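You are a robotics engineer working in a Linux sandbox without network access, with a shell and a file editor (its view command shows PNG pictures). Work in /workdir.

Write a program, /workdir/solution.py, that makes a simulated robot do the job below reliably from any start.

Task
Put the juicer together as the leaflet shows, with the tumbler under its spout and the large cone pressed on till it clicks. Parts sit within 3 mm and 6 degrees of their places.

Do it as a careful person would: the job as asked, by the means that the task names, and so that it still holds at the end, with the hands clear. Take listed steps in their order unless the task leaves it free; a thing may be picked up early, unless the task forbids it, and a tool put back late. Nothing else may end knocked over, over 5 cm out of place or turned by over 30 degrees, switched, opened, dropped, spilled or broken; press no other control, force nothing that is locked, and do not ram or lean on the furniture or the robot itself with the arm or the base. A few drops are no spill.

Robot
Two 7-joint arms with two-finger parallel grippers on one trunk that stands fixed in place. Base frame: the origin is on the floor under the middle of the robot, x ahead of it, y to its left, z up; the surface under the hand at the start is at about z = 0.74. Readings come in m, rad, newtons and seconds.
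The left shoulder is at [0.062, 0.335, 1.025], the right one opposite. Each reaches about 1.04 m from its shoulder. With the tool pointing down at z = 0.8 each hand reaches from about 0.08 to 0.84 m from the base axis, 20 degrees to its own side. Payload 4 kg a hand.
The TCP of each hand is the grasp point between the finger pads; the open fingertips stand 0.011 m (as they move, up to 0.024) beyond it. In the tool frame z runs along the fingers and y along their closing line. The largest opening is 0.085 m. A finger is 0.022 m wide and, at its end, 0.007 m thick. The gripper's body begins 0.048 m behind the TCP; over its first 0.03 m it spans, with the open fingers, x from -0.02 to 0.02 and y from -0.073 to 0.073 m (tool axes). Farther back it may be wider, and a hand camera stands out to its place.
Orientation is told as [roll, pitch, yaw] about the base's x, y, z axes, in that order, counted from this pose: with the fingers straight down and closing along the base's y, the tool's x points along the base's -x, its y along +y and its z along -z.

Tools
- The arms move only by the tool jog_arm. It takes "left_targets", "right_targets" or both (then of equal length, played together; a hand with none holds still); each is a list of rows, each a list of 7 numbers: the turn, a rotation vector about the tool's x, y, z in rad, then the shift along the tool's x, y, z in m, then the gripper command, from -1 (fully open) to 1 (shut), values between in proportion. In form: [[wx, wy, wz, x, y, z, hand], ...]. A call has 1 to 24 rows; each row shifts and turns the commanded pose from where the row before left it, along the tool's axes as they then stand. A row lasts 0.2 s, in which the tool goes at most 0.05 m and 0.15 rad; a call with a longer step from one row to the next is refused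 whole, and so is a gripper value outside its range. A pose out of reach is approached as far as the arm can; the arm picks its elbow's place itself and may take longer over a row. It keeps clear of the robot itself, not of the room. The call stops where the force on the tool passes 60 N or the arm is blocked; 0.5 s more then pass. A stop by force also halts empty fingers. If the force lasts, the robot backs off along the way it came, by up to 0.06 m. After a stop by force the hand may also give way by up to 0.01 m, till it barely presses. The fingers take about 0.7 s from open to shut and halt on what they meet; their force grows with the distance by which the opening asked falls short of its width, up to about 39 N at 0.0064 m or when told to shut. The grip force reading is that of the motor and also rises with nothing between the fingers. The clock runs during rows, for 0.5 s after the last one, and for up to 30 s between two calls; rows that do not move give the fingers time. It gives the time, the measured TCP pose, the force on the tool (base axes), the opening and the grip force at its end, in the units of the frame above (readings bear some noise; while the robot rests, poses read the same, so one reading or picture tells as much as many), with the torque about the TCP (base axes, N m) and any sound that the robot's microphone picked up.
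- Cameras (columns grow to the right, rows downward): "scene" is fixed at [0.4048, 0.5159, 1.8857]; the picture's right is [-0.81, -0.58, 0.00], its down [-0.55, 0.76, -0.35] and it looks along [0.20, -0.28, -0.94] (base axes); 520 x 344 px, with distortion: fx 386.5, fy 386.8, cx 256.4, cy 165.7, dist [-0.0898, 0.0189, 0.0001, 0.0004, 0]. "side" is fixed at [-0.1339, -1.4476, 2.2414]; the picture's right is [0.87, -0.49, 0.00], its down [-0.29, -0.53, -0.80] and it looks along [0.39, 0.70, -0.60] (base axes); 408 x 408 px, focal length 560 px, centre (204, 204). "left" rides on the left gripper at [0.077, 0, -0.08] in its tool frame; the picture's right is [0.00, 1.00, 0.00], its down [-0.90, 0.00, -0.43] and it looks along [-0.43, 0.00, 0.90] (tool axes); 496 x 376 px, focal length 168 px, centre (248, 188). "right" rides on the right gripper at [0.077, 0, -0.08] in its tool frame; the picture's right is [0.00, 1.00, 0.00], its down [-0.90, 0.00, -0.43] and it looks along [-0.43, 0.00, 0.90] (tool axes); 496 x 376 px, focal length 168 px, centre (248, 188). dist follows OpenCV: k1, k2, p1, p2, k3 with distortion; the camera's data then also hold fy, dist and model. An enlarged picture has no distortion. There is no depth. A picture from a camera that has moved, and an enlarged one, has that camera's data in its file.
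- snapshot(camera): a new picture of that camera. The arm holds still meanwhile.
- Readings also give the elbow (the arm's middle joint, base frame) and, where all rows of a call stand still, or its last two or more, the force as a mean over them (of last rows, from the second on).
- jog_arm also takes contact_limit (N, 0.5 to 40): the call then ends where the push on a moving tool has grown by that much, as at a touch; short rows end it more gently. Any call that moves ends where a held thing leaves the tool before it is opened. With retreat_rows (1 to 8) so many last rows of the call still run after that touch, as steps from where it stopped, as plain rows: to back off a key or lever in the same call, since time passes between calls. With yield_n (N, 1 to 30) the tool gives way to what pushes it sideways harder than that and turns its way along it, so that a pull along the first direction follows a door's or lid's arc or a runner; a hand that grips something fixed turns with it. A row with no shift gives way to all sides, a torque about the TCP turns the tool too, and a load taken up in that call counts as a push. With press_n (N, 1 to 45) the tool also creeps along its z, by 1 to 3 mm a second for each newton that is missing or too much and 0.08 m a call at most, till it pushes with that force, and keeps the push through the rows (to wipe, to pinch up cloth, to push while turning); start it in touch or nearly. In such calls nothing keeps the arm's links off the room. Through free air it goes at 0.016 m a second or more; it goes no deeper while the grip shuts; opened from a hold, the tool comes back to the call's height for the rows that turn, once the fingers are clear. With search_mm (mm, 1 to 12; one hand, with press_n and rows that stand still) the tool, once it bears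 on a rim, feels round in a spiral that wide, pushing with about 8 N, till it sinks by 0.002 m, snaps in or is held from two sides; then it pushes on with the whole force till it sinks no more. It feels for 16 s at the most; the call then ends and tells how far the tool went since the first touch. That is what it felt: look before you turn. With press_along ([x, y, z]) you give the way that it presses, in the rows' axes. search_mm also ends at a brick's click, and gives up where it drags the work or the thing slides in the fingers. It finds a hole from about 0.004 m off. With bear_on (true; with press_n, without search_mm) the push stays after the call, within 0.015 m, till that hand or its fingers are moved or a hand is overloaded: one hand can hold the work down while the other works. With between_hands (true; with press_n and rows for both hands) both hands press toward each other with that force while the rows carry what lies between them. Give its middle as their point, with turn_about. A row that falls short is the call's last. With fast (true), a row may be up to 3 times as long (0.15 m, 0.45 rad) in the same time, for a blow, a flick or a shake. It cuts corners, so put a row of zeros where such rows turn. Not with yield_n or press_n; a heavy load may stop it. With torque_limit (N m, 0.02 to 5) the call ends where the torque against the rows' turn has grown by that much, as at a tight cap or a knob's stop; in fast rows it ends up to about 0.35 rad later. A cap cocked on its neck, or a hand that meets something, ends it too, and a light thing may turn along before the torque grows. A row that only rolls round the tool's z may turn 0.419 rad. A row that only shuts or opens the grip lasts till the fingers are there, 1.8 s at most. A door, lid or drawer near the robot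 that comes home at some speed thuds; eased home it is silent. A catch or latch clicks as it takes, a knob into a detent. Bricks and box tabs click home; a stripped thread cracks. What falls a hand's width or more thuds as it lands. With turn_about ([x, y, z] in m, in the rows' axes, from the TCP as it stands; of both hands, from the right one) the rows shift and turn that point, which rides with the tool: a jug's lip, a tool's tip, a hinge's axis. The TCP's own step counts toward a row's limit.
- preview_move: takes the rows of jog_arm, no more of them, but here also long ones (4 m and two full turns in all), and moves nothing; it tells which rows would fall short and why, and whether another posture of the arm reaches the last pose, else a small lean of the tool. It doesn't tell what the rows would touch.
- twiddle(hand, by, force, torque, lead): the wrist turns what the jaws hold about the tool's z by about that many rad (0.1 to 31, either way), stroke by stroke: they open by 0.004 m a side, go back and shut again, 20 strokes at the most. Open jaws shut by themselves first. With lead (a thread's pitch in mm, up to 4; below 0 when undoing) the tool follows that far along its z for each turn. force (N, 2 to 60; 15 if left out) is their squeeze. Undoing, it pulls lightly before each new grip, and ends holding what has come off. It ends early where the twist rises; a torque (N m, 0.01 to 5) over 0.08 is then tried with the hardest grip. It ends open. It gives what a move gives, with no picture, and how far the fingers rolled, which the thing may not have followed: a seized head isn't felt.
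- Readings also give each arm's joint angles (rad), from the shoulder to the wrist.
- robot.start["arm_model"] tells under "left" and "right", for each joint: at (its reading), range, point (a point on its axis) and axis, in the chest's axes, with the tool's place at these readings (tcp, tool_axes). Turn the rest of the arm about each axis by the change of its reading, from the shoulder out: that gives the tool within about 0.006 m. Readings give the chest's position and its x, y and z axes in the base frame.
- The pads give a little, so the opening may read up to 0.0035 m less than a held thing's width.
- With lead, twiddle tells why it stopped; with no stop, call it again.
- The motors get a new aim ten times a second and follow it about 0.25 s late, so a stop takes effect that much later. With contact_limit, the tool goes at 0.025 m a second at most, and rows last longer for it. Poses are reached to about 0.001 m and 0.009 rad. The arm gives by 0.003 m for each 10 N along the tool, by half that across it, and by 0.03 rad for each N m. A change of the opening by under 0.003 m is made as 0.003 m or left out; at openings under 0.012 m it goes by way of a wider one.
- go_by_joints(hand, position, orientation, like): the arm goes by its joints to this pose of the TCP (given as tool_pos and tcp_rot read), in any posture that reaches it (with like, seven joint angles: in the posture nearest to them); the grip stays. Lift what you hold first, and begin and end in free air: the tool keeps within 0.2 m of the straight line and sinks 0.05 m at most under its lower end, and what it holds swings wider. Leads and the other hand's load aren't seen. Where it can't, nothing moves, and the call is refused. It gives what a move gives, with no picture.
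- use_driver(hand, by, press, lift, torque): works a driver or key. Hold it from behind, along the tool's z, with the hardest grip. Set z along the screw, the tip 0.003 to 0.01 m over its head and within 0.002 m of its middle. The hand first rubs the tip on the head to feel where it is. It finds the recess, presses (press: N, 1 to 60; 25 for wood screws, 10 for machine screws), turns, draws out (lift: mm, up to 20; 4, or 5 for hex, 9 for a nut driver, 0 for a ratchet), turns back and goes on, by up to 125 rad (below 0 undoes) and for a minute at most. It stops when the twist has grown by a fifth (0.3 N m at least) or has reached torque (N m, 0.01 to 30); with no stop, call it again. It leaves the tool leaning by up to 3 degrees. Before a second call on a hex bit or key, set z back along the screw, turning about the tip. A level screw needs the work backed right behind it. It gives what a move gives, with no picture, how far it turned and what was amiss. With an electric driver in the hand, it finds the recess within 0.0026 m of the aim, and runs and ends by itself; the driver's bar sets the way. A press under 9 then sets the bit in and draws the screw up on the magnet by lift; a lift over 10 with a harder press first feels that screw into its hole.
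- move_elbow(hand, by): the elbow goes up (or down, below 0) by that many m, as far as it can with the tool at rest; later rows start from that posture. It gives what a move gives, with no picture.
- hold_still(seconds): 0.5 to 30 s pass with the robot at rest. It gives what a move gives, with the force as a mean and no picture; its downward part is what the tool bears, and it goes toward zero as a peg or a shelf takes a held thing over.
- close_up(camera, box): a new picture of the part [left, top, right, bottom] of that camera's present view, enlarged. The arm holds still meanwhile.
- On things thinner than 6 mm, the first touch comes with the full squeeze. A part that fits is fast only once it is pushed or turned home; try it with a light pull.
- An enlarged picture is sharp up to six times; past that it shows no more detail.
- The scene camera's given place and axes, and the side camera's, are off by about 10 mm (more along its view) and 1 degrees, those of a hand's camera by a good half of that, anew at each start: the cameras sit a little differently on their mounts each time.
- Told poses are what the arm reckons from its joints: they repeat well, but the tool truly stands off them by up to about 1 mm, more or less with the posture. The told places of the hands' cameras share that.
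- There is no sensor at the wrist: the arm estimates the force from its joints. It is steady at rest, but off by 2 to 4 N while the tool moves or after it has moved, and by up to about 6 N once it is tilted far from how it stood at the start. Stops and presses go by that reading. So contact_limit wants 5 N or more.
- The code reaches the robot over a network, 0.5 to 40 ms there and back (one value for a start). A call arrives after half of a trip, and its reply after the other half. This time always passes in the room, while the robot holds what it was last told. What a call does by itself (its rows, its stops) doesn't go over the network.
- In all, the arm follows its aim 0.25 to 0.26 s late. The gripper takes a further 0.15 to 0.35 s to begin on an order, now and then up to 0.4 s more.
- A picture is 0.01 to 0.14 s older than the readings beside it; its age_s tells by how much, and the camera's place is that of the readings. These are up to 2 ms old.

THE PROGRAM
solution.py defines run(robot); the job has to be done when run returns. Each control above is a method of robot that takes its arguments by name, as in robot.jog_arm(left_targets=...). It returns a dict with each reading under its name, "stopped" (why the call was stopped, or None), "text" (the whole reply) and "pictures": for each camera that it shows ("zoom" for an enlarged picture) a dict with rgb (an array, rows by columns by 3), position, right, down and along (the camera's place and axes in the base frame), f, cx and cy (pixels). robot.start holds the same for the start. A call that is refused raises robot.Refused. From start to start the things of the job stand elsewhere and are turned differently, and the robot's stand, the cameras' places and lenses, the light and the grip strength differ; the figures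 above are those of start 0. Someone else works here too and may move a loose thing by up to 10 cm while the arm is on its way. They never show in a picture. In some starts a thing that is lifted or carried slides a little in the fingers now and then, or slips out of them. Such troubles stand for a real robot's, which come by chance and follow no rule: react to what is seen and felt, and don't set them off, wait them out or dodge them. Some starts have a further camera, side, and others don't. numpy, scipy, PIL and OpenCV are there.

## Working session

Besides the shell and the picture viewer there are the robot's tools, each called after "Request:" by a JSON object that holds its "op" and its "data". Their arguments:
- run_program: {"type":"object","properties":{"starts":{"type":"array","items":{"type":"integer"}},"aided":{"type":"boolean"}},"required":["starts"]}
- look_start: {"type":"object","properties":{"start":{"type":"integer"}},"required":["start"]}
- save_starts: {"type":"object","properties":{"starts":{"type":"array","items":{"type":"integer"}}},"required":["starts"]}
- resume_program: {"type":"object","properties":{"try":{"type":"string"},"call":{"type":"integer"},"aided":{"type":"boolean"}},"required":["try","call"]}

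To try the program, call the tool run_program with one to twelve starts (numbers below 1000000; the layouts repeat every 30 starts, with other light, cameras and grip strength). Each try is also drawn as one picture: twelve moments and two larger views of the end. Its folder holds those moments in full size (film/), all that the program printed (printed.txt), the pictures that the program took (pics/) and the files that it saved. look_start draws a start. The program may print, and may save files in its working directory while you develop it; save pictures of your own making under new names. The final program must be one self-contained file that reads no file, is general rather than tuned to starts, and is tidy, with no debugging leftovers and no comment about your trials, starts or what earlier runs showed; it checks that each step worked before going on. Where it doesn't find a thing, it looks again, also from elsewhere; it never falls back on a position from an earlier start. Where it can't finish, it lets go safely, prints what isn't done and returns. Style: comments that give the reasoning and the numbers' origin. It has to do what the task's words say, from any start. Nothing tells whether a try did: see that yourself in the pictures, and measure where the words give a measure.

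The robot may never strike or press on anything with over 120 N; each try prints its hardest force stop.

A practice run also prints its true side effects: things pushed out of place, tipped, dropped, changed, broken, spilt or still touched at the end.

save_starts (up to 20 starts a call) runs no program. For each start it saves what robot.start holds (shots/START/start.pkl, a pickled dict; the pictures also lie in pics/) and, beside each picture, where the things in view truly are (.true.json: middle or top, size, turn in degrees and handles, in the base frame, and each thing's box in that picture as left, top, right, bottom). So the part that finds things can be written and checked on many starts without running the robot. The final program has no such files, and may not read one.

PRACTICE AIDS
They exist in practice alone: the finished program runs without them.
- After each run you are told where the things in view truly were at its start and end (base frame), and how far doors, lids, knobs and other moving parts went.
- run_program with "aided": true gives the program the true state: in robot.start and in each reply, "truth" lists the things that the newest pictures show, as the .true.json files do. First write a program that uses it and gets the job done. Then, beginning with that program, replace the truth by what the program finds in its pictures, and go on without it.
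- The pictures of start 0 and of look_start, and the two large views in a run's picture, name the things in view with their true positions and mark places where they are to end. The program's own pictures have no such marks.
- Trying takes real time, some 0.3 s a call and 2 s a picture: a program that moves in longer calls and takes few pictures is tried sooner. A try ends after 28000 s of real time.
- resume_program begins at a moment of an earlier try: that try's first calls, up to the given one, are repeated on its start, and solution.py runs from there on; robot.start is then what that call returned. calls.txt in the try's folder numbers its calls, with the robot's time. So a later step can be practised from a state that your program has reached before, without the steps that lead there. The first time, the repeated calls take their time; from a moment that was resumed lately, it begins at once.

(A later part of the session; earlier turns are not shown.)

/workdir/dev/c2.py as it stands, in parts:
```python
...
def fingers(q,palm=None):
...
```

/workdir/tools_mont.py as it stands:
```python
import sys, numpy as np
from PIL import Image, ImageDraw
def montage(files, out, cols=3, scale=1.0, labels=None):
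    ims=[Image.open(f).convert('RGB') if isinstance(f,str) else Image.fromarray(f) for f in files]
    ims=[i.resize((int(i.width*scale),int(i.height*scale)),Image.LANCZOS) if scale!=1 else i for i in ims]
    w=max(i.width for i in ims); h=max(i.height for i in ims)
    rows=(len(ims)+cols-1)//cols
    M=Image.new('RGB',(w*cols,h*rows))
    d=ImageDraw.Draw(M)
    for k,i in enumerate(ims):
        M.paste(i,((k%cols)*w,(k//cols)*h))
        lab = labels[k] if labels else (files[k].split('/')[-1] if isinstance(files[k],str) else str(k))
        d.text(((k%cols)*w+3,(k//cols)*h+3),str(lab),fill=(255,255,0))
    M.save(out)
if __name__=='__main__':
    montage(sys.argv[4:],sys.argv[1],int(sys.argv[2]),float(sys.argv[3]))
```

View /workdir/v/a.png

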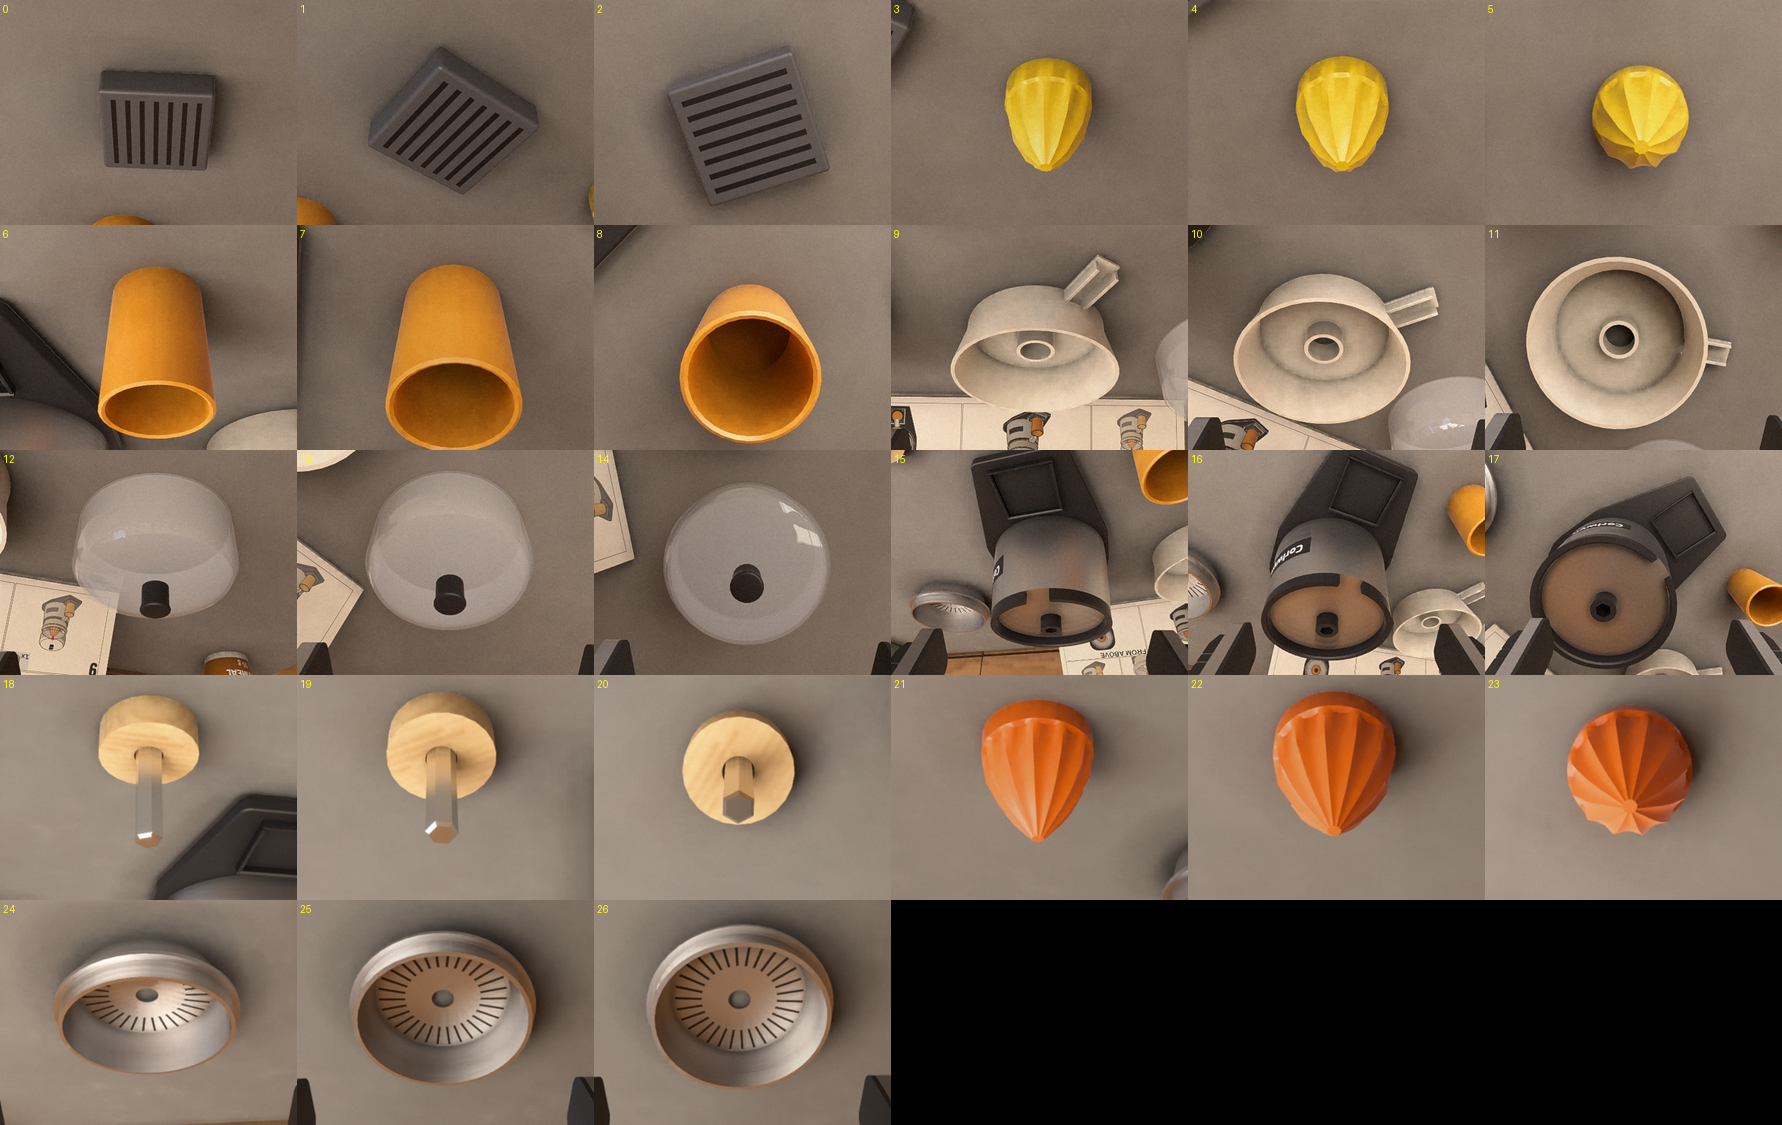

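```bash
cd /workdir; python tools_mont.py v/a.png 4 0.9 runs/003_start0/pics/00[3-9]_zoom.png runs/003_start0/pics/01[0-4]_zoom.png && echo ok
```

```text
ok
```

View /workdir/v/a.png

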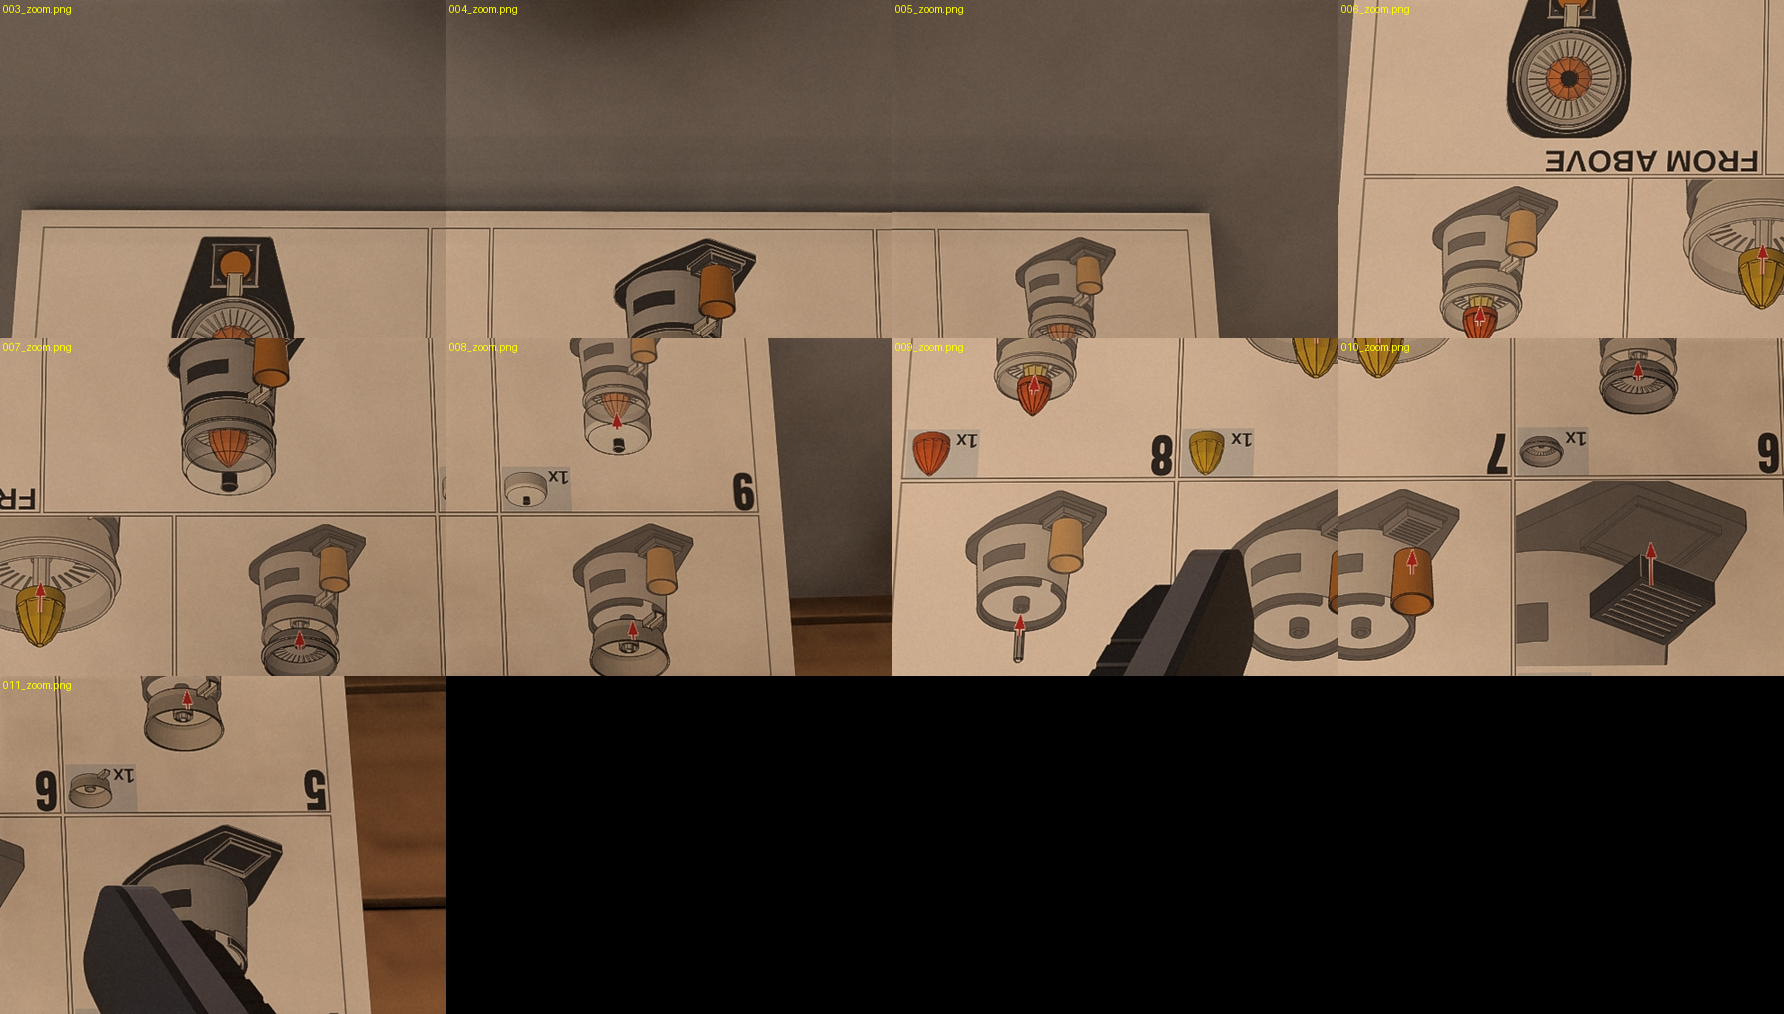

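```bash
cd /workdir; head -50 runs/005_start3/printed.txt; head -20 runs/005_start3/calls.txt; python - <<'E'
import pickle,numpy as np
s=pickle.load(open('shots/9/start.pkl','rb'))
print(s.keys())
print(s['left_joint angles'],s['right_joint angles'],s['left_elbow'],s['left_tool_pos'],s['left_tcp_rot'])
print({k:v for k,v in s['pictures']['scene'].items() if k!='rgb'})
for i in range(20):
    s=pickle.load(open(f'shots/{i}/start.pkl','rb'))
    print(i,s['left_tool_pos'],s['left_tcp_rot'],s['right_tool_pos'],s['chest position'],np.round(s['left_joint angles'],1),np.round(s['right_joint angles'],1))
E
```

```text
right go [ 0.4  -0.45  1.1 ] err [ 0.2  1.1 -0.1] [0. 0. 0.] f [ 0.  -0.5 -0.8] gap 0.0853
left go [0.4  0.45 1.1 ] err [-0.1  0.4 -0.6] [-0.001 -0.006 -0.002] f [-1.  -0.8 -0.6] gap 0.0853
left go [0.407 0.315 1.   ] err [-0.4 -0.2 -0.2] [0.005 0.005 0.001] f [-1.4  1.5 -0.5] gap 0.0853
left go [0.407  0.315  0.8256] err [ 0.  -1.3  0.8] [-0.003  0.003  0.003] f [-1.6  0.9  1.1] gap 0.0853
left go [0.407  0.315  0.7656] err [ 0.3  0.  -0.2] [-0.001 -0.001  0.001] f [-1.1 -0.6  1.3] gap 0.0853
grip 1.0 0.0411 43.3
left go [0.407  0.315  0.7756] err [0.2 0.2 0.4] [-0.001 -0.001  0.001] f [-0.9 -0.6 -1.6] gap 0.0411
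left go [0.407 0.315 1.1  ] err [ 0.6 -1.   0.2] [ 0.002 -0.002 -0.008] f [-1.  -0.7 -2.2] gap 0.0411
[{'name': 'small cone', 'centre': [0.408, 0.315, 1.099], 'size': [0.042, 0.042, 0.048], 'yaw': 86.0, 'tilt': 0, 'foot_top_z': [1.075, 1.123]}]
left go [0.45 0.2  1.15] err [0.3 0.6 0.1] [0.001 0.006 0.002] f [-1.2  0.9  0.2] gap 0.0411
left go [0.45 0.1  1.15] err [ 0.5 -0.1 -0.1] [-0.003 -0.007  0.005] f [ 0.7  1.7 -1.7] gap 0.0411
right go [ 0.4202 -0.0666  1.1521] err [ 0.  -0.2  1. ] [0.001 0.002 0.001] f [ 2.4 -0.9 -0.9] gap 0.0853
right go [0.4202 0.0089 1.2697] err [ 0.1 -1.6 -1. ] [-0.001 -0.003  0.002] f [ 0.  -1.1 -0.5] gap 0.0853
right go [ 0.4  -0.45  1.1 ] err [-0.9  1.7  0.3] [-0.    -0.004  0.001] f [ 0.3 -1.2 -0.2] gap 0.0853
left go [0.45 0.2  1.15] err [-0.3  0.   0.4] [0.001 0.003 0.002] f [-0.5 -0.2 -0.8] gap 0.0411
left go [0.407 0.315 1.   ] err [ 0.5 -0.2 -0.8] [-0.001 -0.001 -0.009] f [-1.  -0.8  0.9] gap 0.0411
left go [0.407  0.315  0.7856] err [-0.7  0.1 -0. ] [ 0.001  0.001 -0.001] f [ 0.3 -0.3  1.2] gap 0.0411
left go [0.407  0.315  0.7656] err [0.5 0.6 0.2] [ 0.001  0.001 -0.003] f [-1.1  0.6  2.4] gap 0.0411
grip -1.0 0.0853 0.1
left go [0.407 0.315 1.   ] err [ 0.  -0.2  0.5] [ 0.001 -0.005 -0.004] f [-0.9  0.3 -0.5] gap 0.0853
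left go [0.7011 0.2798 1.    ] err [-0.3  0.7 -0.7] [-0.001  0.004 -0.003] f [-0.6 -1.5 -1.2] gap 0.0551
left go [0.7011 0.2798 0.836 ] err [-0.1  0.3  1. ] [-0.     0.003  0.006] f [ 0.3 -1.3 -0.3] gap 0.0551
left go [0.7011 0.2798 0.776 ] err [ 0.3  0.4 -0.8] [-0.     0.003 -0.002] f [0.  1.4 0.8] gap 0.0551
grip 1.0 0.0304 42.9
left go [0.7011 0.2798 0.786 ] err [-0.  -0.5 -0.8] [ 0.    -0.007 -0.002] f [ 0.  -0.5 -3.4] gap 0.0304
STOP stopped in row 4 (left hand): the held thing left the tool; the commanded pose is now the measured one
left go [0.7011 0.2798 1.1   ] err [   0.5   -0.9 -165.8] [-0.001 -0.004 -0.002] f [0.6 0.6 0.3] gap 0.0
[{'name': 'juice bowl', 'centre': [0.702, 0.305, 0.764], 'size': [0.136, 0.168, 0.048], 'yaw': -86.0, 'tilt': 0, 'foot_top_z': [0.74, 0.788]}]
left go [0.45 0.2  1.15] err [1.3 0.2 0.1] [-0.     0.006  0.004] f [-1.5 -0.9 -0.9] gap 0.0
left go [0.45 0.1  1.15] err [-0.8 -0.4  0.1] [ 0.004 -0.002 -0.003] f [-0.2  1.1 -1.1] gap 0.0
right go [ 0.4187 -0.0681  1.1516] err [-0.9 -0.7 -0.4] [-0.003  0.002 -0.004] f [2.8 0.4 0.3] gap 0.0853
right go [0.4187 0.0074 1.2692] err [-1.6 -0.4  0.1] [ 0.002 -0.004  0.005] f [1.3 0.5 0. ] gap 0.0853
right go [ 0.4  -0.45  1.1 ] err [0.1 0.4 0.7] [ 0.002  0.006 -0.002] f [-0.2 -0.6  0.1] gap 0.0853
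left go [0.45 0.2  1.15] err [ 0.4  0.2 -0.7] [-0.002 -0.001  0.002] f [-1.3 -2.1 -0.3] gap 0.0
left go [0.7011 0.2798 1.    ] err [-0.7 -1.1  0.6] [-0.002  0.002 -0.002] f [-1.9 -0.6 -0.2] gap 0.0
left go [0.7011 0.2798 0.796 ] err [0.5 0.2 0.7] [-0.001 -0.001 -0.002] f [ 0.   0.8 -0.3] gap 0.0
left go [0.7011 0.2798 0.776 ] err [ 0.1  0.  -0.1] [-0.001 -0.001 -0.002] f [-0.4  0.3 -0.1] gap 0.0
grip -0.2941176470588234 0.0551 0.0
left go [0.7011 0.2798 1.    ] err [ 1.  -0.5 -0.7] [0.003 0.001 0.003] f [ 0.7 -1.1 -0.3] gap 0.0551
left go [0.683 0.463 1.   ] err [-0.1  0.2  0.7] [ 0.004 -0.001  0.   ] f [-1.   0.4 -0.1] gap 0.0551
left go [0.683  0.463  0.8866] err [-0.2 -1.2  0.1] [-0.003 -0.    -0.001] f [-1.2  1.5  1.4] gap 0.0551
left go [0.683  0.463  0.8266] err [ 0.1  1.1 -0. ] [-0.001  0.001 -0.001] f [-1.6  0.7  1.5] gap 0.0551
grip 1.0 0.0239 42.9
left go [0.683  0.463  0.8366] err [ 0.4 -0.3  0.2] [-0.001  0.001 -0.001] f [-0.9  1.3 -0.2] gap 0.0239
left go [0.683 0.463 1.1  ] err [ -1.1  -1.3 -15.6] [ 0.001 -0.001 -0.001] f [-2.4  1.  -2.1] gap 0.0239
[{'name': 'dust cover', 'centre': [0.683, 0.462, 1.038], 'size': [0.136, 0.136, 0.08], 'yaw': -92.0, 'tilt': 0, 'foot_top_z': [0.997, 1.078]}]
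left go [0.45 0.2  1.15] err [ 0.1 -0.2 -2.5] [0.004 0.    0.002] f [-0.3  0.8  0. ] gap 0.0239
left go [0.45 0.1  1.15] err [ 0.  -0.8  1.2] [0.001 0.    0.004] f [ 0.8  1.2 -0.6] gap 0.0239
right go [ 0.4196 -0.0691  1.1526] err [-0.6 -0.3 -1. ] [-0.004 -0.005  0.002] f [2.2 0.8 1.3] gap 0.0853
right go [0.4196 0.0064 1.2702] err [ 0.  -1.3  0.6] [ 0.003  0.009 -0.   ] f [2.2 0.5 0.5] gap 0.0853
1 3.4 s jog_arm
2 4.9 s jog_arm
3 6.3 s jog_arm
4 7.7 s jog_arm
5 9.0 s jog_arm
6 10.3 s jog_arm
7 11.4 s jog_arm
8 13.5 s jog_arm
9 13.6 s snapshot
10 15.4 s jog_arm
11 18.7 s jog_arm
12 21.4 s jog_arm
13 21.4 s close_up
14 21.4 s snapshot
15 24.4 s jog_arm
16 24.4 s close_up
17 24.4 s snapshot
18 27.9 s jog_arm
19 30.4 s jog_arm
20 31.9 s jog_arm
dict_keys(['stopped', 'text', 't', 'left_tool_pos', 'left_tcp_rot', 'left_wrist_force', 'left_moment', 'left_finger_gap', 'left_gripper_force', 'left_joint angles', 'left_elbow', 'right_tool_pos', 'right_tcp_rot', 'right_wrist_force', 'right_moment', 'right_finger_gap', 'right_gripper_force', 'right_joint angles', 'right_elbow', 'chest position', 'chest axes', 'pictures', 'arm_model'])
[2.267, -0.59, 1.265, 1.566, 0.569, 1.742, 2.192] [0.641, 0.284, -0.12, 1.527, 0.035, 1.332, 2.377] [0.2149, 0.4991, 1.3779] [0.3899, 0.2442, 1.1256] [0.0, 0.0, 0.0]
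{'position': array([0.207 , 0.5844, 2.1806]), 'right': array([-0.6994, -0.7147,  0.    ]), 'down': array([-0.6585,  0.6444, -0.3888]), 'along': array([ 0.2779, -0.2719, -0.9213]), 'f': 437.7, 'cx': 256.4, 'cy': 165.7, 'fy': 438.0, 'dist': array([-0.0898,  0.0189,  0.0001,  0.0004,  0.    ]), 'model': 'radial', 'age_s': 0.1}
0 [0.4811, 0.4354, 1.0693] [0.0, 0.0, 0.0] [0.4506, -0.0916, 1.0691] [-0.0003, 0.0001, 1.025] [ 0.4  0.4  1.1  1.5 -0.4  1.5 -2.5] [ 0.3  0.4 -0.4  1.3  0.1  1.4  2.5]
1 [0.4405, 0.1315, 1.0588] [0.0, 0.0, 0.001] [0.4677, -0.2768, 1.0679] [0.0, 0.0001, 1.0247] [ 0.   0.4 -0.6  1.5  0.2  1.4  2.5] [-0.5  0.4 -0.9  1.5  0.3  1.4  2.7]
2 [0.4836, 0.2478, 1.0279] [-0.002, 0.0, 0.003] [0.4424, -0.1247, 1.0378] [-0.0, -0.0, 1.0247] [-0.5  0.5 -1.1  1.5  0.5  1.4  2.5] [-0.   0.4 -0.7  1.5  0.3  1.4  2.4]
3 [0.4379, 0.3229, 1.1173] [0.0, -0.002, 0.002] [0.4459, -0.1109, 1.0493] [0.0, 0.0001, 1.0247] [-0.9  0.6 -1.6  1.4  0.6  1.7  2.5] [ 0.1  0.4 -0.6  1.4  0.2  1.4  2.4]
4 [0.513, 0.1795, 1.0247] [0.0, 0.0, 0.0] [0.4205, -0.1857, 1.1097] [0.0001, -0.0, 1.0247] [-0.1  0.5 -0.7  1.4  0.3  1.4  2.5] [-0.4  0.3 -1.1  1.4  0.3  1.6  2.5]
5 [0.4385, 0.3206, 1.0514] [0.0, -0.002, -0.002] [0.4482, -0.104, 1.1113] [-0.0, 0.0001, 1.0248] [-0.9  0.4 -1.3  1.6  0.4  1.4  2.7] [ 0.3  0.4 -0.4  1.2  0.1  1.6  2.5]
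6 [0.4221, 0.1821, 1.1028] [0.0, 0.0, 0.0] [0.5238, -0.1444, 1.0236] [0.0, -0.0, 1.0249] [ 0.1  0.2 -0.3  1.5  0.1  1.5  2.7] [ 0.   0.6 -0.6  1.3  0.3  1.4  2.5]
7 [0.4414, 0.1291, 1.0946] [0.0, 0.002, -0.002] [0.4239, -0.1799, 1.0693] [0.0001, 0.0, 1.0248] [ 0.1  0.3 -0.6  1.3  0.2  1.5  2.5] [-0.3  0.3 -1.   1.5  0.3  1.4  2.5]
8 [0.421, 0.1855, 1.0743] [0.0, 0.0, 0.0] [0.4206, -0.1856, 1.0865] [0.0, -0.0, 1.0249] [-0.1  0.2 -0.6  1.5  0.1  1.4  2.6] [-0.2  0.3 -0.7  1.5  0.2  1.4  2.6]
9 [0.3899, 0.2442, 1.1256] [0.0, 0.0, 0.0] [0.3733, -0.0482, 1.0456] [-0.0001, 0.0, 1.0249] [ 2.3 -0.6  1.3  1.6  0.6  1.7  2.2] [ 0.6  0.3 -0.1  1.5  0.   1.3  2.4]
10 [0.4525, 0.3011, 1.0364] [0.0, -0.002, 0.0] [0.4293, -0.1642, 1.0923] [-0.0, 0.0001, 1.025] [-0.7  0.4 -1.1  1.6  0.4  1.3  2.7] [ 0.   0.3 -0.5  1.4  0.1  1.5  2.6]
11 [0.4423, 0.3165, 1.0528] [0.002, 0.0, 0.0] [0.3735, -0.0456, 1.0247] [0.0001, -0.0, 1.0249] [-0.9  0.6 -1.6  1.6  0.6  1.6  2.4] [ 0.6  0.3 -0.2  1.6  0.   1.3  2.4]
12 [0.4128, 0.2025, 1.1073] [0.0, 0.0, 0.0] [0.4441, -0.119, 1.0393] [-0.0, -0.0, 1.0247] [-0.1  0.2 -0.6  1.5  0.1  1.5  2.7] [ 0.1  0.4 -0.5  1.5  0.2  1.3  2.5]
13 [0.4423, 0.1253, 1.0539] [0.0, 0.0, 0.0] [0.4078, -0.2136, 1.1144] [0.0001, -0.0001, 1.0247] [ 0.   0.4 -0.7  1.5  0.2  1.4  2.4] [-0.6  0.4 -1.4  1.5  0.4  1.6  2.4]
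14 [0.4332, 0.3298, 1.0943] [0.0, -0.005, 0.004] [0.4676, -0.5743, 1.0694] [-0.0, 0.0, 1.0248] [ 2.1 -0.6  1.4  1.6  0.6  1.7  2.5] [-0.2  0.4  0.6  1.3 -0.2  1.5 -2.4]
15 [0.4597, 0.2895, 1.1118] [0.0, 0.0, 0.0] [0.4406, -0.1332, 1.1045] [0.0, 0.0001, 1.0247] [-0.7  0.6 -1.5  1.4  0.6  1.7  2.5] [-0.   0.4 -0.7  1.3  0.2  1.5  2.4]
16 [0.4113, 0.2077, 1.0888] [0.0, -0.002, 0.002] [0.5042, -0.203, 1.0239] [-0.0002, 0.0, 1.0249] [-0.6  0.5 -1.5  1.5  0.5  1.6  2.3] [-0.3  0.6 -1.   1.4  0.5  1.4  2.4]
17 [0.5221, 0.1518, 1.0238] [0.0, 0.0, 0.0] [0.5024, -0.2072, 1.0401] [-0.0001, 0.0, 1.0249] [-0.1  0.6 -0.8  1.3  0.4  1.4  2.4] [-0.3  0.6 -1.   1.4  0.5  1.4  2.5]
18 [0.4835, 0.2494, 1.0256] [0.0, -0.002, 0.0] [0.4314, -0.1585, 1.106] [0.0001, -0.0002, 1.0248] [-0.2  0.4 -0.5  1.5  0.2  1.3  2.8] [-0.   0.3 -0.6  1.4  0.2  1.5  2.6]
19 [0.4902, 0.2346, 1.0284] [0.002, -0.002, 0.0] [0.4402, -0.1328, 1.047] [-0.0001, -0.0001, 1.0249] [-0.4  0.5 -1.   1.5  0.4  1.4  2.5] [-0.   0.4 -0.7  1.5  0.3  1.4  2.4]
```

```bash
mkdir -p /workdir/src && cd /workdir/src && cat > s1_geom.py <<'E'
"""Assemble the citrus juicer in the order of its leaflet."""
from dataclasses import dataclass

import cv2
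import numpy as np

TABLE = 0.74
UP = np.array([0.0, 0.0, 1.0])
DOWNWARD = np.diag([-1.0, 1.0, -1.0])   # the tool's axes at roll = pitch = yaw = 0


class Trouble(Exception):
    """A step did not go as planned. The caller may look again and retry."""


# ---------------------------------------------------------------- frames (4 x 4 matrices)

def rot(vector):
    return cv2.Rodrigues(np.asarray(vector, float))[0]


def rotvec(matrix):
    """Rotation vector of a matrix; exact for tiny angles too, which OpenCV rounds to zero."""
    skew = np.array([matrix[2, 1] - matrix[1, 2], matrix[0, 2] - matrix[2, 0], matrix[1, 0] - matrix[0, 1]]) / 2
    sine, cosine = np.linalg.norm(skew), (np.trace(matrix) - 1) / 2
    if cosine < -0.99:
        return cv2.Rodrigues(np.ascontiguousarray(matrix))[0].ravel()
    return skew * np.arctan2(sine, cosine) / max(sine, 1e-12)


def frame(position=(0, 0, 0), axes=np.eye(3)):
    result = np.eye(4)
    result[:3, :3], result[:3, 3] = axes, position
    return result


def upright(x, y, z=TABLE, yaw=0.0):
    return frame((x, y, z), rot(UP * yaw))


def spin(angle):
    return upright(0, 0, 0, angle)


def shifted(pose, vector):
    return frame(vector) @ pose


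def raised(pose, height):
    return shifted(pose, UP * height)


def inv(pose):
    return frame(-pose[:3, :3].T @ pose[:3, 3], pose[:3, :3].T)


def apply(pose, points):
    return np.asarray(points, float) @ pose[:3, :3].T + pose[:3, 3]


def tool_axes(yaw, lean):
    """Fingers leaning about their closing line; a positive lean puts the camera on the upper side."""
    return rot(UP * yaw) @ rot([0, lean, 0]) @ DOWNWARD


def wrap(angle, period=2 * np.pi):
    return (angle + period / 2) % period - period / 2


def yaw_of(pose):
    return np.arctan2(pose[1, 0] - pose[0, 1], pose[0, 0] + pose[1, 1])


def tilt_of(pose):
    return np.arccos(np.clip(pose[2, 2], -1, 1))


def apart(a, b):
    return np.linalg.norm(a[:3, 3] - b[:3, 3])


def blend(a, b, count, turn=None):
    """Poses from a (left out) to b. Tilt and yaw change separately, the yaw by `turn` if given."""
    yaw_a, yaw_b = yaw_of(a), yaw_of(b)
    turn = wrap(yaw_b - yaw_a) if turn is None else turn
    tilt_a, tilt_b = rotvec(a[:3, :3] @ rot(-UP * yaw_a)), rotvec(b[:3, :3] @ rot(-UP * yaw_b))
    return [frame(a[:3, 3] + s * (b[:3, 3] - a[:3, 3]), rot(tilt_a + s * (tilt_b - tilt_a)) @ rot(UP * (yaw_a + s * turn)))
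            for s in np.arange(1, count + 1) / count]


def ring(radius, z, count=24):
    angle = np.arange(count) * 2 * np.pi / count
    return np.column_stack([radius * np.cos(angle), radius * np.sin(angle), np.full(count, z)])


# ---------------------------------------------------------------- the parts

@dataclass
class Part:
    """A part's frame lies on its axis, level with its foot; x points to the base's nose when assembled."""
    name: str
    solids: list            # (x of the centre, inner radius, outer radius, top); the first one is gripped
    seat: tuple = None      # (x, z) of its foot in the base's frame when assembled
    entry: float = 0.0      # height over the seat from which it can first touch what it goes on to
    width: float = 0.0      # between the pads
    opening: float = 0.0    # of the fingers on the way in and out
    tips: float = 0.0       # height of the lowest fingertip corner over the foot
    offset: float = 0.0     # of the grip from the axis, along the closing line
    faces: int = 0          # directions it can be gripped from; 0 if it is round there
    fits: int = 0           # turns in which it fits its seat; 0 if any turn will do
    pose: np.ndarray = None
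    placed: bool = False

    @property
    def radius(self):
        return max(outer for x, _, outer, _ in self.solids if x == 0)

    @property
    def height(self):
        return max(top for *_, top in self.solids)

    def underside(self):
        return np.concatenate([ring(outer * k, 0) + [x, 0, 0] for x, _, outer, _ in self.solids for k in (0.5, 1)])


def make_parts():
    """Sizes were triangulated from hand-camera pictures of the parts."""
    parts = [
        Part("base", [(0, 0, 0.071, 0.120), (0, 0, 0.080, 0.012), (0.105, 0, 0.062, 0.012)]),
        Part("stand", [(0, 0, 0.026, 0.018)]),
        Part("block", [(0, 0, 0.036, 0.016)], (0.110, 0.014), 0.005, 0.054, 0.072, 0.0065, faces=4, fits=2),
        Part("tumbler", [(0, 0, 0.027, 0.068)], (0.110, 0.030), 0.0, 0.053, 0.072, 0.042),
        Part("shaft", [(0, 0, 0.007, 0.066)], (0, 0.106), 0.014, 0.012, 0.034, 0.030, faces=6, fits=6),
        Part("bowl", [(0, 0, 0.0165, 0.022), (0, 0.056, 0.068, 0.048), (0.085, 0, 0.018, 0.022)],
             (0, 0.105), 0.067, 0.033, 0.048, 0.0085, fits=1),
        Part("strainer", [(0, 0.058, 0.069, 0.040)], (0, 0.129), 0.043, 0.003, 0.022, 0.027, offset=0.0621),
        Part("small cone", [(0, 0, 0.021, 0.048)], (0, 0.135), 0.037, 0.042, 0.058, 0.002, fits=6),
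        Part("large cone", [(0, 0, 0.029, 0.062)], (0, 0.135), 0.048, 0.058, 0.072, 0.0025),
        Part("cover", [(0, 0, 0.012, 0.080), (0, 0, 0.068, 0.056)], (0, 0.155), 0.045, 0.023, 0.044, 0.062),
    ]
    return {part.name: part for part in parts}


def solids_of(parts):
    """Rows of (x, y, inner radius, outer radius, top) in the base frame, each filled down to the table."""
    rows = [(*apply(part.pose, [x, 0, 0])[:2], inner, outer, part.pose[2, 3] + top)
            for part in parts if part.pose is not None for x, inner, outer, top in part.solids]
    return np.array(rows).reshape(-1, 5)


def gaps(points, solids):
    """Level and upright distance from each point to each solid; both are negative inside."""
    radius = np.hypot(points[:, 0, None] - solids[:, 0], points[:, 1, None] - solids[:, 1])
    inner = np.where(solids[:, 2] > 0, solids[:, 2], -1.0)
    return np.maximum(inner - radius, radius - solids[:, 3]), points[:, 2, None] - solids[:, 4]


def clearance(points, solids):
    if not len(solids):
        return 1.0
    level, above = gaps(points, solids)
    return np.hypot(np.maximum(level, 0), np.maximum(above, 0)).min()


def rise_to_clear(points, solids, margin):
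    """How far the points have to go up to pass over the table and all solids near them."""
    level, above = gaps(points, solids)
    return margin - min(points[:, 2].min() - TABLE, above[level < margin].min(initial=1.0))

E
cat > s3_arm.py <<'E'

# ---------------------------------------------------------------- the arms

MAX_OPENING = 0.085
UPPER_ARM, FOREARM, HAND = 0.4208, 0.3144, 0.3095   # from robot.start["arm_model"], to the TCP
REACH = 0.705               # shoulder to wrist, with the elbow still bent by a third of a radian each side
SIDE = {"left": 1, "right": -1}


def fingertip(opening):
    """How far the tips stand beyond the TCP. The fingers swing on links 0.0572 m long."""
    return 0.011 + np.sqrt(0.0572 ** 2 - (opening / 2 - 0.0052) ** 2) - 0.0433


def hand_outline(opening):
    """Points on the fingers, body, camera and wrist in the tool frame, from the data sheet and pictures."""
    half, tip = opening / 2, fingertip(opening)
    sections = [(tip, 0.011, half + 0.007), (tip - 0.022, 0.011, half + 0.012), (tip - 0.040, 0.014, half + 0.022),
                (-0.048, 0.020, half + 0.031), (-0.070, 0.020, max(half + 0.031, 0.06)),
                (-0.080, 0.040, 0.060), (-0.150, 0.047, 0.047), (-0.360, 0.050, 0.050)]
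    points = []
    for a, b in zip(sections, sections[1:]):
        for z, x, y in np.linspace(a, b, 5 if a[0] > -0.1 else 8):
            points += [(i * x, j * y, z) for i in (-1, 0, 1) for j in (-1, 1)]
            points += [(i * x, j * (half if z > -0.048 else y / 3), z) for i in (-1, 1) for j in (-1, 1)]
    points += [(x, y, z) for x in (0.06, 0.095) for y in (-0.03, 0, 0.03) for z in (-0.068, -0.11)]
    points += [(0.085, y, z) for y in (-0.05, 0, 0.05) for z in (-0.15, -0.2)]
    return np.array(points)


def shoulder(side):
    return np.array([0.06, 0.335 * SIDE[side], 1.025])


def posture(side, poses):
    """For tool poses: shoulder-wrist distance, wrist bend and last joint's roll with the elbow up, wrist's x."""
    wrist = poses[..., :3, 3] - HAND * poses[..., :3, 2]
    line = wrist - shoulder(side)
    span = np.linalg.norm(line, axis=-1, keepdims=True)
    along = line / span
    over = UP - along * along[..., 2:]
    over /= np.linalg.norm(over, axis=-1, keepdims=True)
    length = np.clip(span, 0.2, 0.72)
    cosine = (UPPER_ARM ** 2 + length ** 2 - FOREARM ** 2) / (2 * UPPER_ARM * length)
    forearm = (along * length - UPPER_ARM * (cosine * along + np.sqrt(1 - cosine ** 2) * over)) / FOREARM
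    x, y, z = np.moveaxis(np.einsum("...i,...ij->...j", forearm, poses[..., :3, :3]), -1, 0)
    return span[..., 0], np.arccos(np.clip(z, -1, 1)), np.arctan2(y, x), wrist[..., 0]


def strain(side, poses):
    """Zero where the arm is at ease, growing toward its limits, infinite beyond them.

    The wrist bends by 2.04 rad and rolls by 3.05 rad at most; the arm places its elbow itself, hence the margins.
    """
    span, bend, roll, wrist_x = posture(side, poses)
    excess = np.maximum(0, [(span - 0.65) / (REACH - 0.65), (0.38 - span) / 0.08, (bend - 1.7) / 0.25,
                            (0.6 - bend) / 0.3, (np.abs(roll) - 2.2) / 0.5, (0.3 - wrist_x) / 0.1])
    return np.where(excess.max(0) > 1, np.inf, (excess ** 2).sum(0))


def within_reach(side, pose):
    """The pose, drawn level toward the shoulder as far as its height demands."""
    line = pose[:3, 3] - HAND * pose[:3, 2] - shoulder(side)
    level = np.hypot(*line[:2])
    excess = level - np.sqrt(max(REACH ** 2 - line[2] ** 2, 0.04))
    return pose if excess <= 0 else shifted(pose, [*(-excess * line[:2] / level), 0])


class Arm:
    def __init__(self, robot, side):
        self.robot, self.side = robot, side
        self.opening = MAX_OPENING      # as ordered
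        self.load = None                # the part in the fingers
        self.hold = None                # its pose in the tool frame
        self.read(robot.start)
        self.aim = self.pose            # rows count from the commanded pose

    def read(self, reply):
        roll, pitch, yaw = reply[self.side + "_tcp_rot"]
        self.pose = frame(reply[self.side + "_tool_pos"], rot(UP * yaw) @ rot([0, pitch, 0]) @ rot([roll, 0, 0]) @ DOWNWARD)
        self.gap = reply[self.side + "_finger_gap"]
        self.force = np.array(reply[self.side + "_wrist_force"])
        self.joints = reply[self.side + "_joint angles"]
        self.reply = reply

    def follow(self, poses, **options):
        """One row to each pose. Returns why the motion was stopped, or None."""
        for first in range(0, len(poses), 24):
            rows = []
            for pose in poses[first:first + 24]:
                step = inv(self.aim) @ pose
                rows.append([*rotvec(step[:3, :3]).tolist(), *step[:3, 3].tolist(), float(1 - 2 * self.opening / MAX_OPENING)])
                self.aim = pose
            self.read(self.robot.jog_arm(**{self.side + "_targets": rows}, **options))
            if self.reply["stopped"] or "press_n" in options or apart(self.aim, self.pose) > 0.004:
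                self.aim = self.pose
            if self.reply["stopped"]:
                return self.reply["stopped"]
        return None

    def line(self, goal, step=0.02, **options):
        angle = np.linalg.norm(rotvec(self.aim[:3, :3].T @ goal[:3, :3]))
        count = int(max(apart(self.aim, goal) / step, angle / 0.1)) + 1
        down = frame(axes=DOWNWARD)
        return self.follow([pose @ down for pose in blend(self.aim @ down, goal @ down, count)], **options)

    def grip(self, opening):
        self.opening = opening
        self.follow([self.aim])

    def outline(self):
        points = hand_outline(max(self.opening, self.gap))
        return points if self.load is None else np.concatenate([points, apply(self.hold, self.load.underside())])

    def sweep(self, goal):
        """Poses on the straight way to the goal, turning the way round that the last joint allows."""
        pivot = frame(axes=DOWNWARD) if self.load is None else self.hold    # so that a load stays level
        a, b = self.aim @ pivot, goal @ pivot
        short = wrap(yaw_of(b) - yaw_of(a))
        best = None
        for turn in (short, short - np.copysign(2 * np.pi, short)):
            count = int(max(apart(a, b) / 0.015, abs(turn) / 0.07, (tilt_of(a) + tilt_of(b)) / 0.07)) + 1
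            poses = [self.aim] + [pose @ inv(pivot) for pose in blend(a, b, count, turn)]
            roll = np.unwrap(posture(self.side, np.array(poses))[2])
            actual = -SIDE[self.side] * self.joints[6]
            end = abs(roll[-1] - roll[0] + actual + wrap(roll[0] - actual))
            if best is None or end < best[0]:
                best = end, poses
        return best[1]

    def travel(self, goal, solids, margin=0.02):
        """Go to the goal as low as the things in between allow, so that a load that slips has little to fall."""
        outline, poses = self.outline(), self.sweep(goal)
        places = np.array([pose[:3, 3] for pose in poses])
        distance = np.linalg.norm(places[:, None, :2] - places[None, :, :2], axis=2)
        heights = places[:, 2] if self.load is None else np.full(len(poses), min(places[[0, -1], 2]))
        path = poses
        for _ in range(3):
            needed = np.array([pose[2, 3] + rise_to_clear(apply(pose, outline), solids, margin) for pose in path])
            needed[[0, -1]] = np.maximum(needed[[0, -1]], places[[0, -1], 2])
            heights = np.maximum(heights, (needed[None, :] - 2 * distance).max(1))     # climb two in one at most
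            path = [within_reach(self.side, raised(pose, z - pose[2, 3])) for pose, z in zip(poses, heights)]
        stopped = self.follow(spaced([self.aim] + path + [goal], 0.04 if self.load is None else 0.02))
        if stopped or apart(self.pose, goal) > 0.006:
            raise Trouble(f"the {self.side} arm did not arrive: {stopped or 'out of reach'}")


def spaced(poses, step):
    """The path resampled into rows of at most `step` m and 0.12 rad, starting and ending gently."""
    moves = [inv(a) @ b for a, b in zip(poses, poses[1:])]
    turns = [rotvec(move[:3, :3]) for move in moves]
    marks = np.cumsum([0] + [max(np.linalg.norm(move[:3, 3]) / step, np.linalg.norm(turn) / 0.12, 1e-6)
                             for move, turn in zip(moves, turns)])
    pace = np.ones(int(marks[-1]) + 2)
    pace[[0, -1]] = 0.5
    rows = []
    for mark in np.cumsum(pace) / pace.sum() * marks[-1]:
        i = min(np.searchsorted(marks, mark), len(moves)) - 1
        share = (mark - marks[i]) / (marks[i + 1] - marks[i])
        rows.append(poses[i] @ frame(moves[i][:3, 3] * share, rot(turns[i] * share)))
    return rows

E
cat > s4_plan.py <<'E'

# ---------------------------------------------------------------- choosing hand, grip and lean

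LEANS = np.radians(np.arange(-45, 46, 5))
HOVER = 0.012       # of a part over what it goes on to, before it is lowered


def grasp_frame(part, yaw, lean, side):
    """The tool in the part's frame. The part's wall meets the tip's edge near its lower corner."""
    axes = tool_axes(yaw, lean)
    along_tip = -np.clip(lean * 0.015, -0.006, 0.006)
    height = part.tips + (0.011 - abs(along_tip)) * abs(np.sin(lean))
    return frame(UP * height - axes @ [along_tip, side * part.offset, fingertip(part.width)], axes)


def backed(pose, distance):
    return pose @ frame((0, 0, -distance))


def standoff(part):
    """How far the hand stands back from its grip to be clear of the part."""
    return part.height - part.tips + 0.035


@dataclass
class Plan:
    cost: float
    side: str
    grasp: np.ndarray       # the tool in the part's frame
    goal: np.ndarray        # the part where it is set down


def room(part, grasp, pose, solids):
    """Least clearance of the hand, at its grip on the part and on its way there along the fingers."""
    own = solids_of([Part("", part.solids[1:], pose=pose)])
    outline = hand_outline(part.opening)
    points = np.concatenate([apply(backed(pose @ grasp, back), outline) for back in (0, 0.02, 0.05)])
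    wide = points[:len(outline)][outline[:, 2] < -0.04]
    return min(clearance(points, solids), clearance(points, own) + 0.008, wide[:, 2].min() - TABLE - 0.01)


def plan_move(part, start, goals, solids, entry, sides=tuple(SIDE), loose_turn=0.0):
    """The easiest way to take the part from `start` to one of the `goals` in one grip, or None.

    With the fingers upright the arms reach neither the top of the juicer nor the far parts, so the hand may
    lean. `loose_turn` keeps room for a turn at the goal that is only known once the part is in the hand.
    """
    yaws = np.arange(part.faces or 24) * 2 * np.pi / (part.faces or 24)
    choices = [(yaw, lean, side) for yaw in yaws for lean in LEANS for side in ((-1, 1) if part.offset else (0,))]
    grasps = np.array([grasp_frame(part, *choice) for choice in choices])
    leans = np.array([lean for _, lean, _ in choices])
    goals = np.array(goals)
    costs = []
    for side in sides:
        taken, set_down = start @ grasps, goals[:, None] @ grasps
        cost = (leans / 0.5) ** 2 + 0.3 * np.maximum(0, -leans) + strain(side, taken) + strain(side, raised(taken, 0.03))
        cost = cost + strain(side, set_down)
        for turn in {-loose_turn, loose_turn}:
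            cost = cost + strain(side, raised((goals @ spin(turn))[:, None] @ grasps, entry + HOVER)) / (1 + (turn != 0))
        costs.append(cost + 0.1 * np.abs(posture(side, taken)[2] - posture(side, set_down)[2]))
    costs = np.array(costs)
    best, room_at_start = None, {}
    for index in np.argsort(costs, axis=None):
        i, j, k = np.unravel_index(index, costs.shape)
        if costs[i, j, k] >= (best.cost if best else np.inf):
            break
        if k not in room_at_start:
            room_at_start[k] = room(part, grasps[k], start, solids)
        rooms = np.array([room_at_start[k], room(part, grasps[k], goals[j], solids) if room_at_start[k] > 0.003 else 0])
        cost = costs[i, j, k] + 2 * (np.maximum(0, 1 - rooms / 0.014) ** 2).sum()
        if rooms.min() > 0.003 and (best is None or cost < best.cost):
            best = Plan(cost, sides[i], grasps[k], goals[j])
    return best


def seats(part, base):
    """All poses in which the part sits on the juicer."""
    count = part.fits or 24
    return [base.pose @ upright(part.seat[0], 0, part.seat[1], 2 * np.pi * i / count) for i in range(count)]

E
cd /workdir; cat > dev/truth.py <<'E'
NAMES={'juicer base':'base','shaft stand':'stand','drip block':'block','amber tumbler':'tumbler','drive shaft':'shaft','juice bowl':'bowl','pulp strainer':'strainer','small cone':'small cone','large cone':'large cone','dust cover':'cover'}
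def true_poses(things):
    out={}
    for t in things:
        n=NAMES.get(t['name'])
        if n is None or 'centre' not in t: continue
        y=np.radians(t['yaw']); off={'base':.036,'bowl':.016}.get(n,0)
        yaw=y-np.pi/2
        out[n]=upright(t['centre'][0]-off*np.cos(yaw),t['centre'][1]-off*np.sin(yaw),t['foot_top_z'][0],yaw)
    return out
E
cat > dev/tplan.py <<'E'
import json,glob,time
for f in ('src/s1_geom.py','src/s3_arm.py','src/s4_plan.py','dev/truth.py'): exec(open(f).read())
for s in range(20):
    T=[]
    for f in glob.glob(f'shots/{s}/pics/*.true.json'): T+=json.load(open(f))['things']
    P=make_parts()
    for n,p in true_poses(T).items(): P[n].pose=p
    o=[];t0=time.time()
    for n,p in P.items():
        if p.seat is None: continue
        S=seats(p,P['base']); 
        if n=='small cone': S=[P['base'].pose@upright(0,0,p.seat[1],a) for a in np.arange(24)*np.pi/12]
        pl=plan_move(p,p.pose,S,solids_of([q for q in P.values() if q is not p]),p.entry,loose_turn=.53*(n=='small cone'))
        if pl: o.append(f"{n[:4]}:{pl.side[0]}{np.degrees(np.arcsin(pl.grasp[2,0])):.0f}/{pl.cost:.1f}")
        else: o.append(f"{n[:4]}:NONE")
        p.pose=S[0]
    print(s,' '.join(o),round(time.time()-t0,1))
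E
python dev/tplan.py
```

```text
0 bloc:l-5/1.6 tumb:l0/0.0 shaf:r20/0.8 bowl:NONE stra:r40/3.6 smal:l15/0.7 larg:l0/0.9 cove:l15/0.5 2.5
1 bloc:l-10/0.7 tumb:r0/0.0 shaf:r15/0.4 bowl:NONE stra:r30/1.8 smal:r15/0.8 larg:r10/1.8 cove:l30/1.6 1.2
2 bloc:r-10/0.3 tumb:r10/0.1 shaf:l15/0.3 bowl:NONE stra:l20/1.4 smal:l15/1.3 larg:NONE cove:l20/0.6 1.3
3 bloc:l-15/0.6 tumb:l0/0.0 shaf:l10/0.2 bowl:NONE stra:r20/1.2 smal:l10/1.0 larg:NONE cove:l15/0.3 2.0
4 bloc:r-10/0.5 tumb:r0/0.0 shaf:r10/0.3 bowl:NONE stra:r10/0.9 smal:r10/0.7 larg:l10/1.5 cove:l20/0.6 2.2
5 bloc:l-10/0.3 tumb:l0/0.0 shaf:l15/0.3 bowl:NONE stra:l25/1.6 smal:l15/1.2 larg:NONE cove:l20/0.7 1.5
6 bloc:r20/0.8 tumb:r15/0.4 shaf:l20/0.6 bowl:NONE stra:r35/2.3 smal:l20/1.5 larg:NONE cove:l25/1.0 1.0
7 bloc:l-15/0.4 tumb:l0/0.0 shaf:l15/0.4 bowl:NONE stra:r30/2.0 smal:NONE larg:r10/1.9 cove:l20/0.6 1.4
8 bloc:l-15/1.6 tumb:l15/0.3 shaf:l10/0.3 bowl:NONE stra:r30/2.2 smal:l15/0.9 larg:NONE cove:l20/0.5 0.9
9 bloc:r20/0.6 tumb:l15/0.9 shaf:l10/0.2 bowl:NONE stra:r20/1.2 smal:l5/0.5 larg:l5/1.0 cove:l10/0.1 2.5
10 bloc:r20/0.7 tumb:r10/0.1 shaf:l5/0.1 bowl:NONE stra:l25/1.6 smal:l10/0.7 larg:l5/1.1 cove:l15/0.3 2.1
11 bloc:r20/0.7 tumb:l0/0.0 shaf:l10/0.1 bowl:NONE stra:l20/1.3 smal:l10/0.8 larg:l10/1.4 cove:l15/0.4 1.3
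12 bloc:NONE tumb:r0/0.0 shaf:r5/0.0 bowl:NONE stra:r5/0.8 smal:l0/0.2 larg:r-5/1.4 cove:l15/0.3 3.0
13 bloc:r-15/0.6 tumb:r0/0.0 shaf:r5/0.1 bowl:NONE stra:r5/0.8 smal:r10/0.5 larg:r5/1.3 cove:l25/0.9 2.8
14 bloc:l-15/1.3 tumb:r15/0.3 shaf:l10/0.2 bowl:NONE stra:r30/2.1 smal:l10/0.7 larg:l10/1.3 cove:l15/0.4 1.1
15 bloc:r-10/0.5 tumb:r10/0.2 shaf:l15/0.3 bowl:NONE stra:r25/1.6 smal:l5/0.4 larg:l5/1.1 cove:l15/0.3 2.0
16 bloc:l-15/0.5 tumb:l0/0.0 shaf:l10/0.2 bowl:NONE stra:r10/0.9 smal:l10/0.7 larg:r10/1.5 cove:l15/0.4 2.2
17 bloc:r20/0.8 tumb:r0/0.0 shaf:r5/0.2 bowl:NONE stra:r5/0.8 smal:l25/3.0 larg:r10/1.4 cove:l30/1.5 2.4
18 bloc:l-15/0.9 tumb:r10/0.2 shaf:l15/0.4 bowl:NONE stra:r25/1.6 smal:l15/1.2 larg:NONE cove:l20/0.8 1.5
19 bloc:r20/0.9 tumb:l0/0.0 shaf:l20/0.7 bowl:NONE stra:r25/1.8 smal:l20/1.7 larg:NONE cove:l25/1.1 1.4
```

```bash
cd /workdir; python tools_mont.py v/a.png 3 1.1 runs/005_start3/pics/{016_zoom,017_right,020_zoom,021_right,123_zoom,125_zoom}.png && echo ok
```

```text
ok
```

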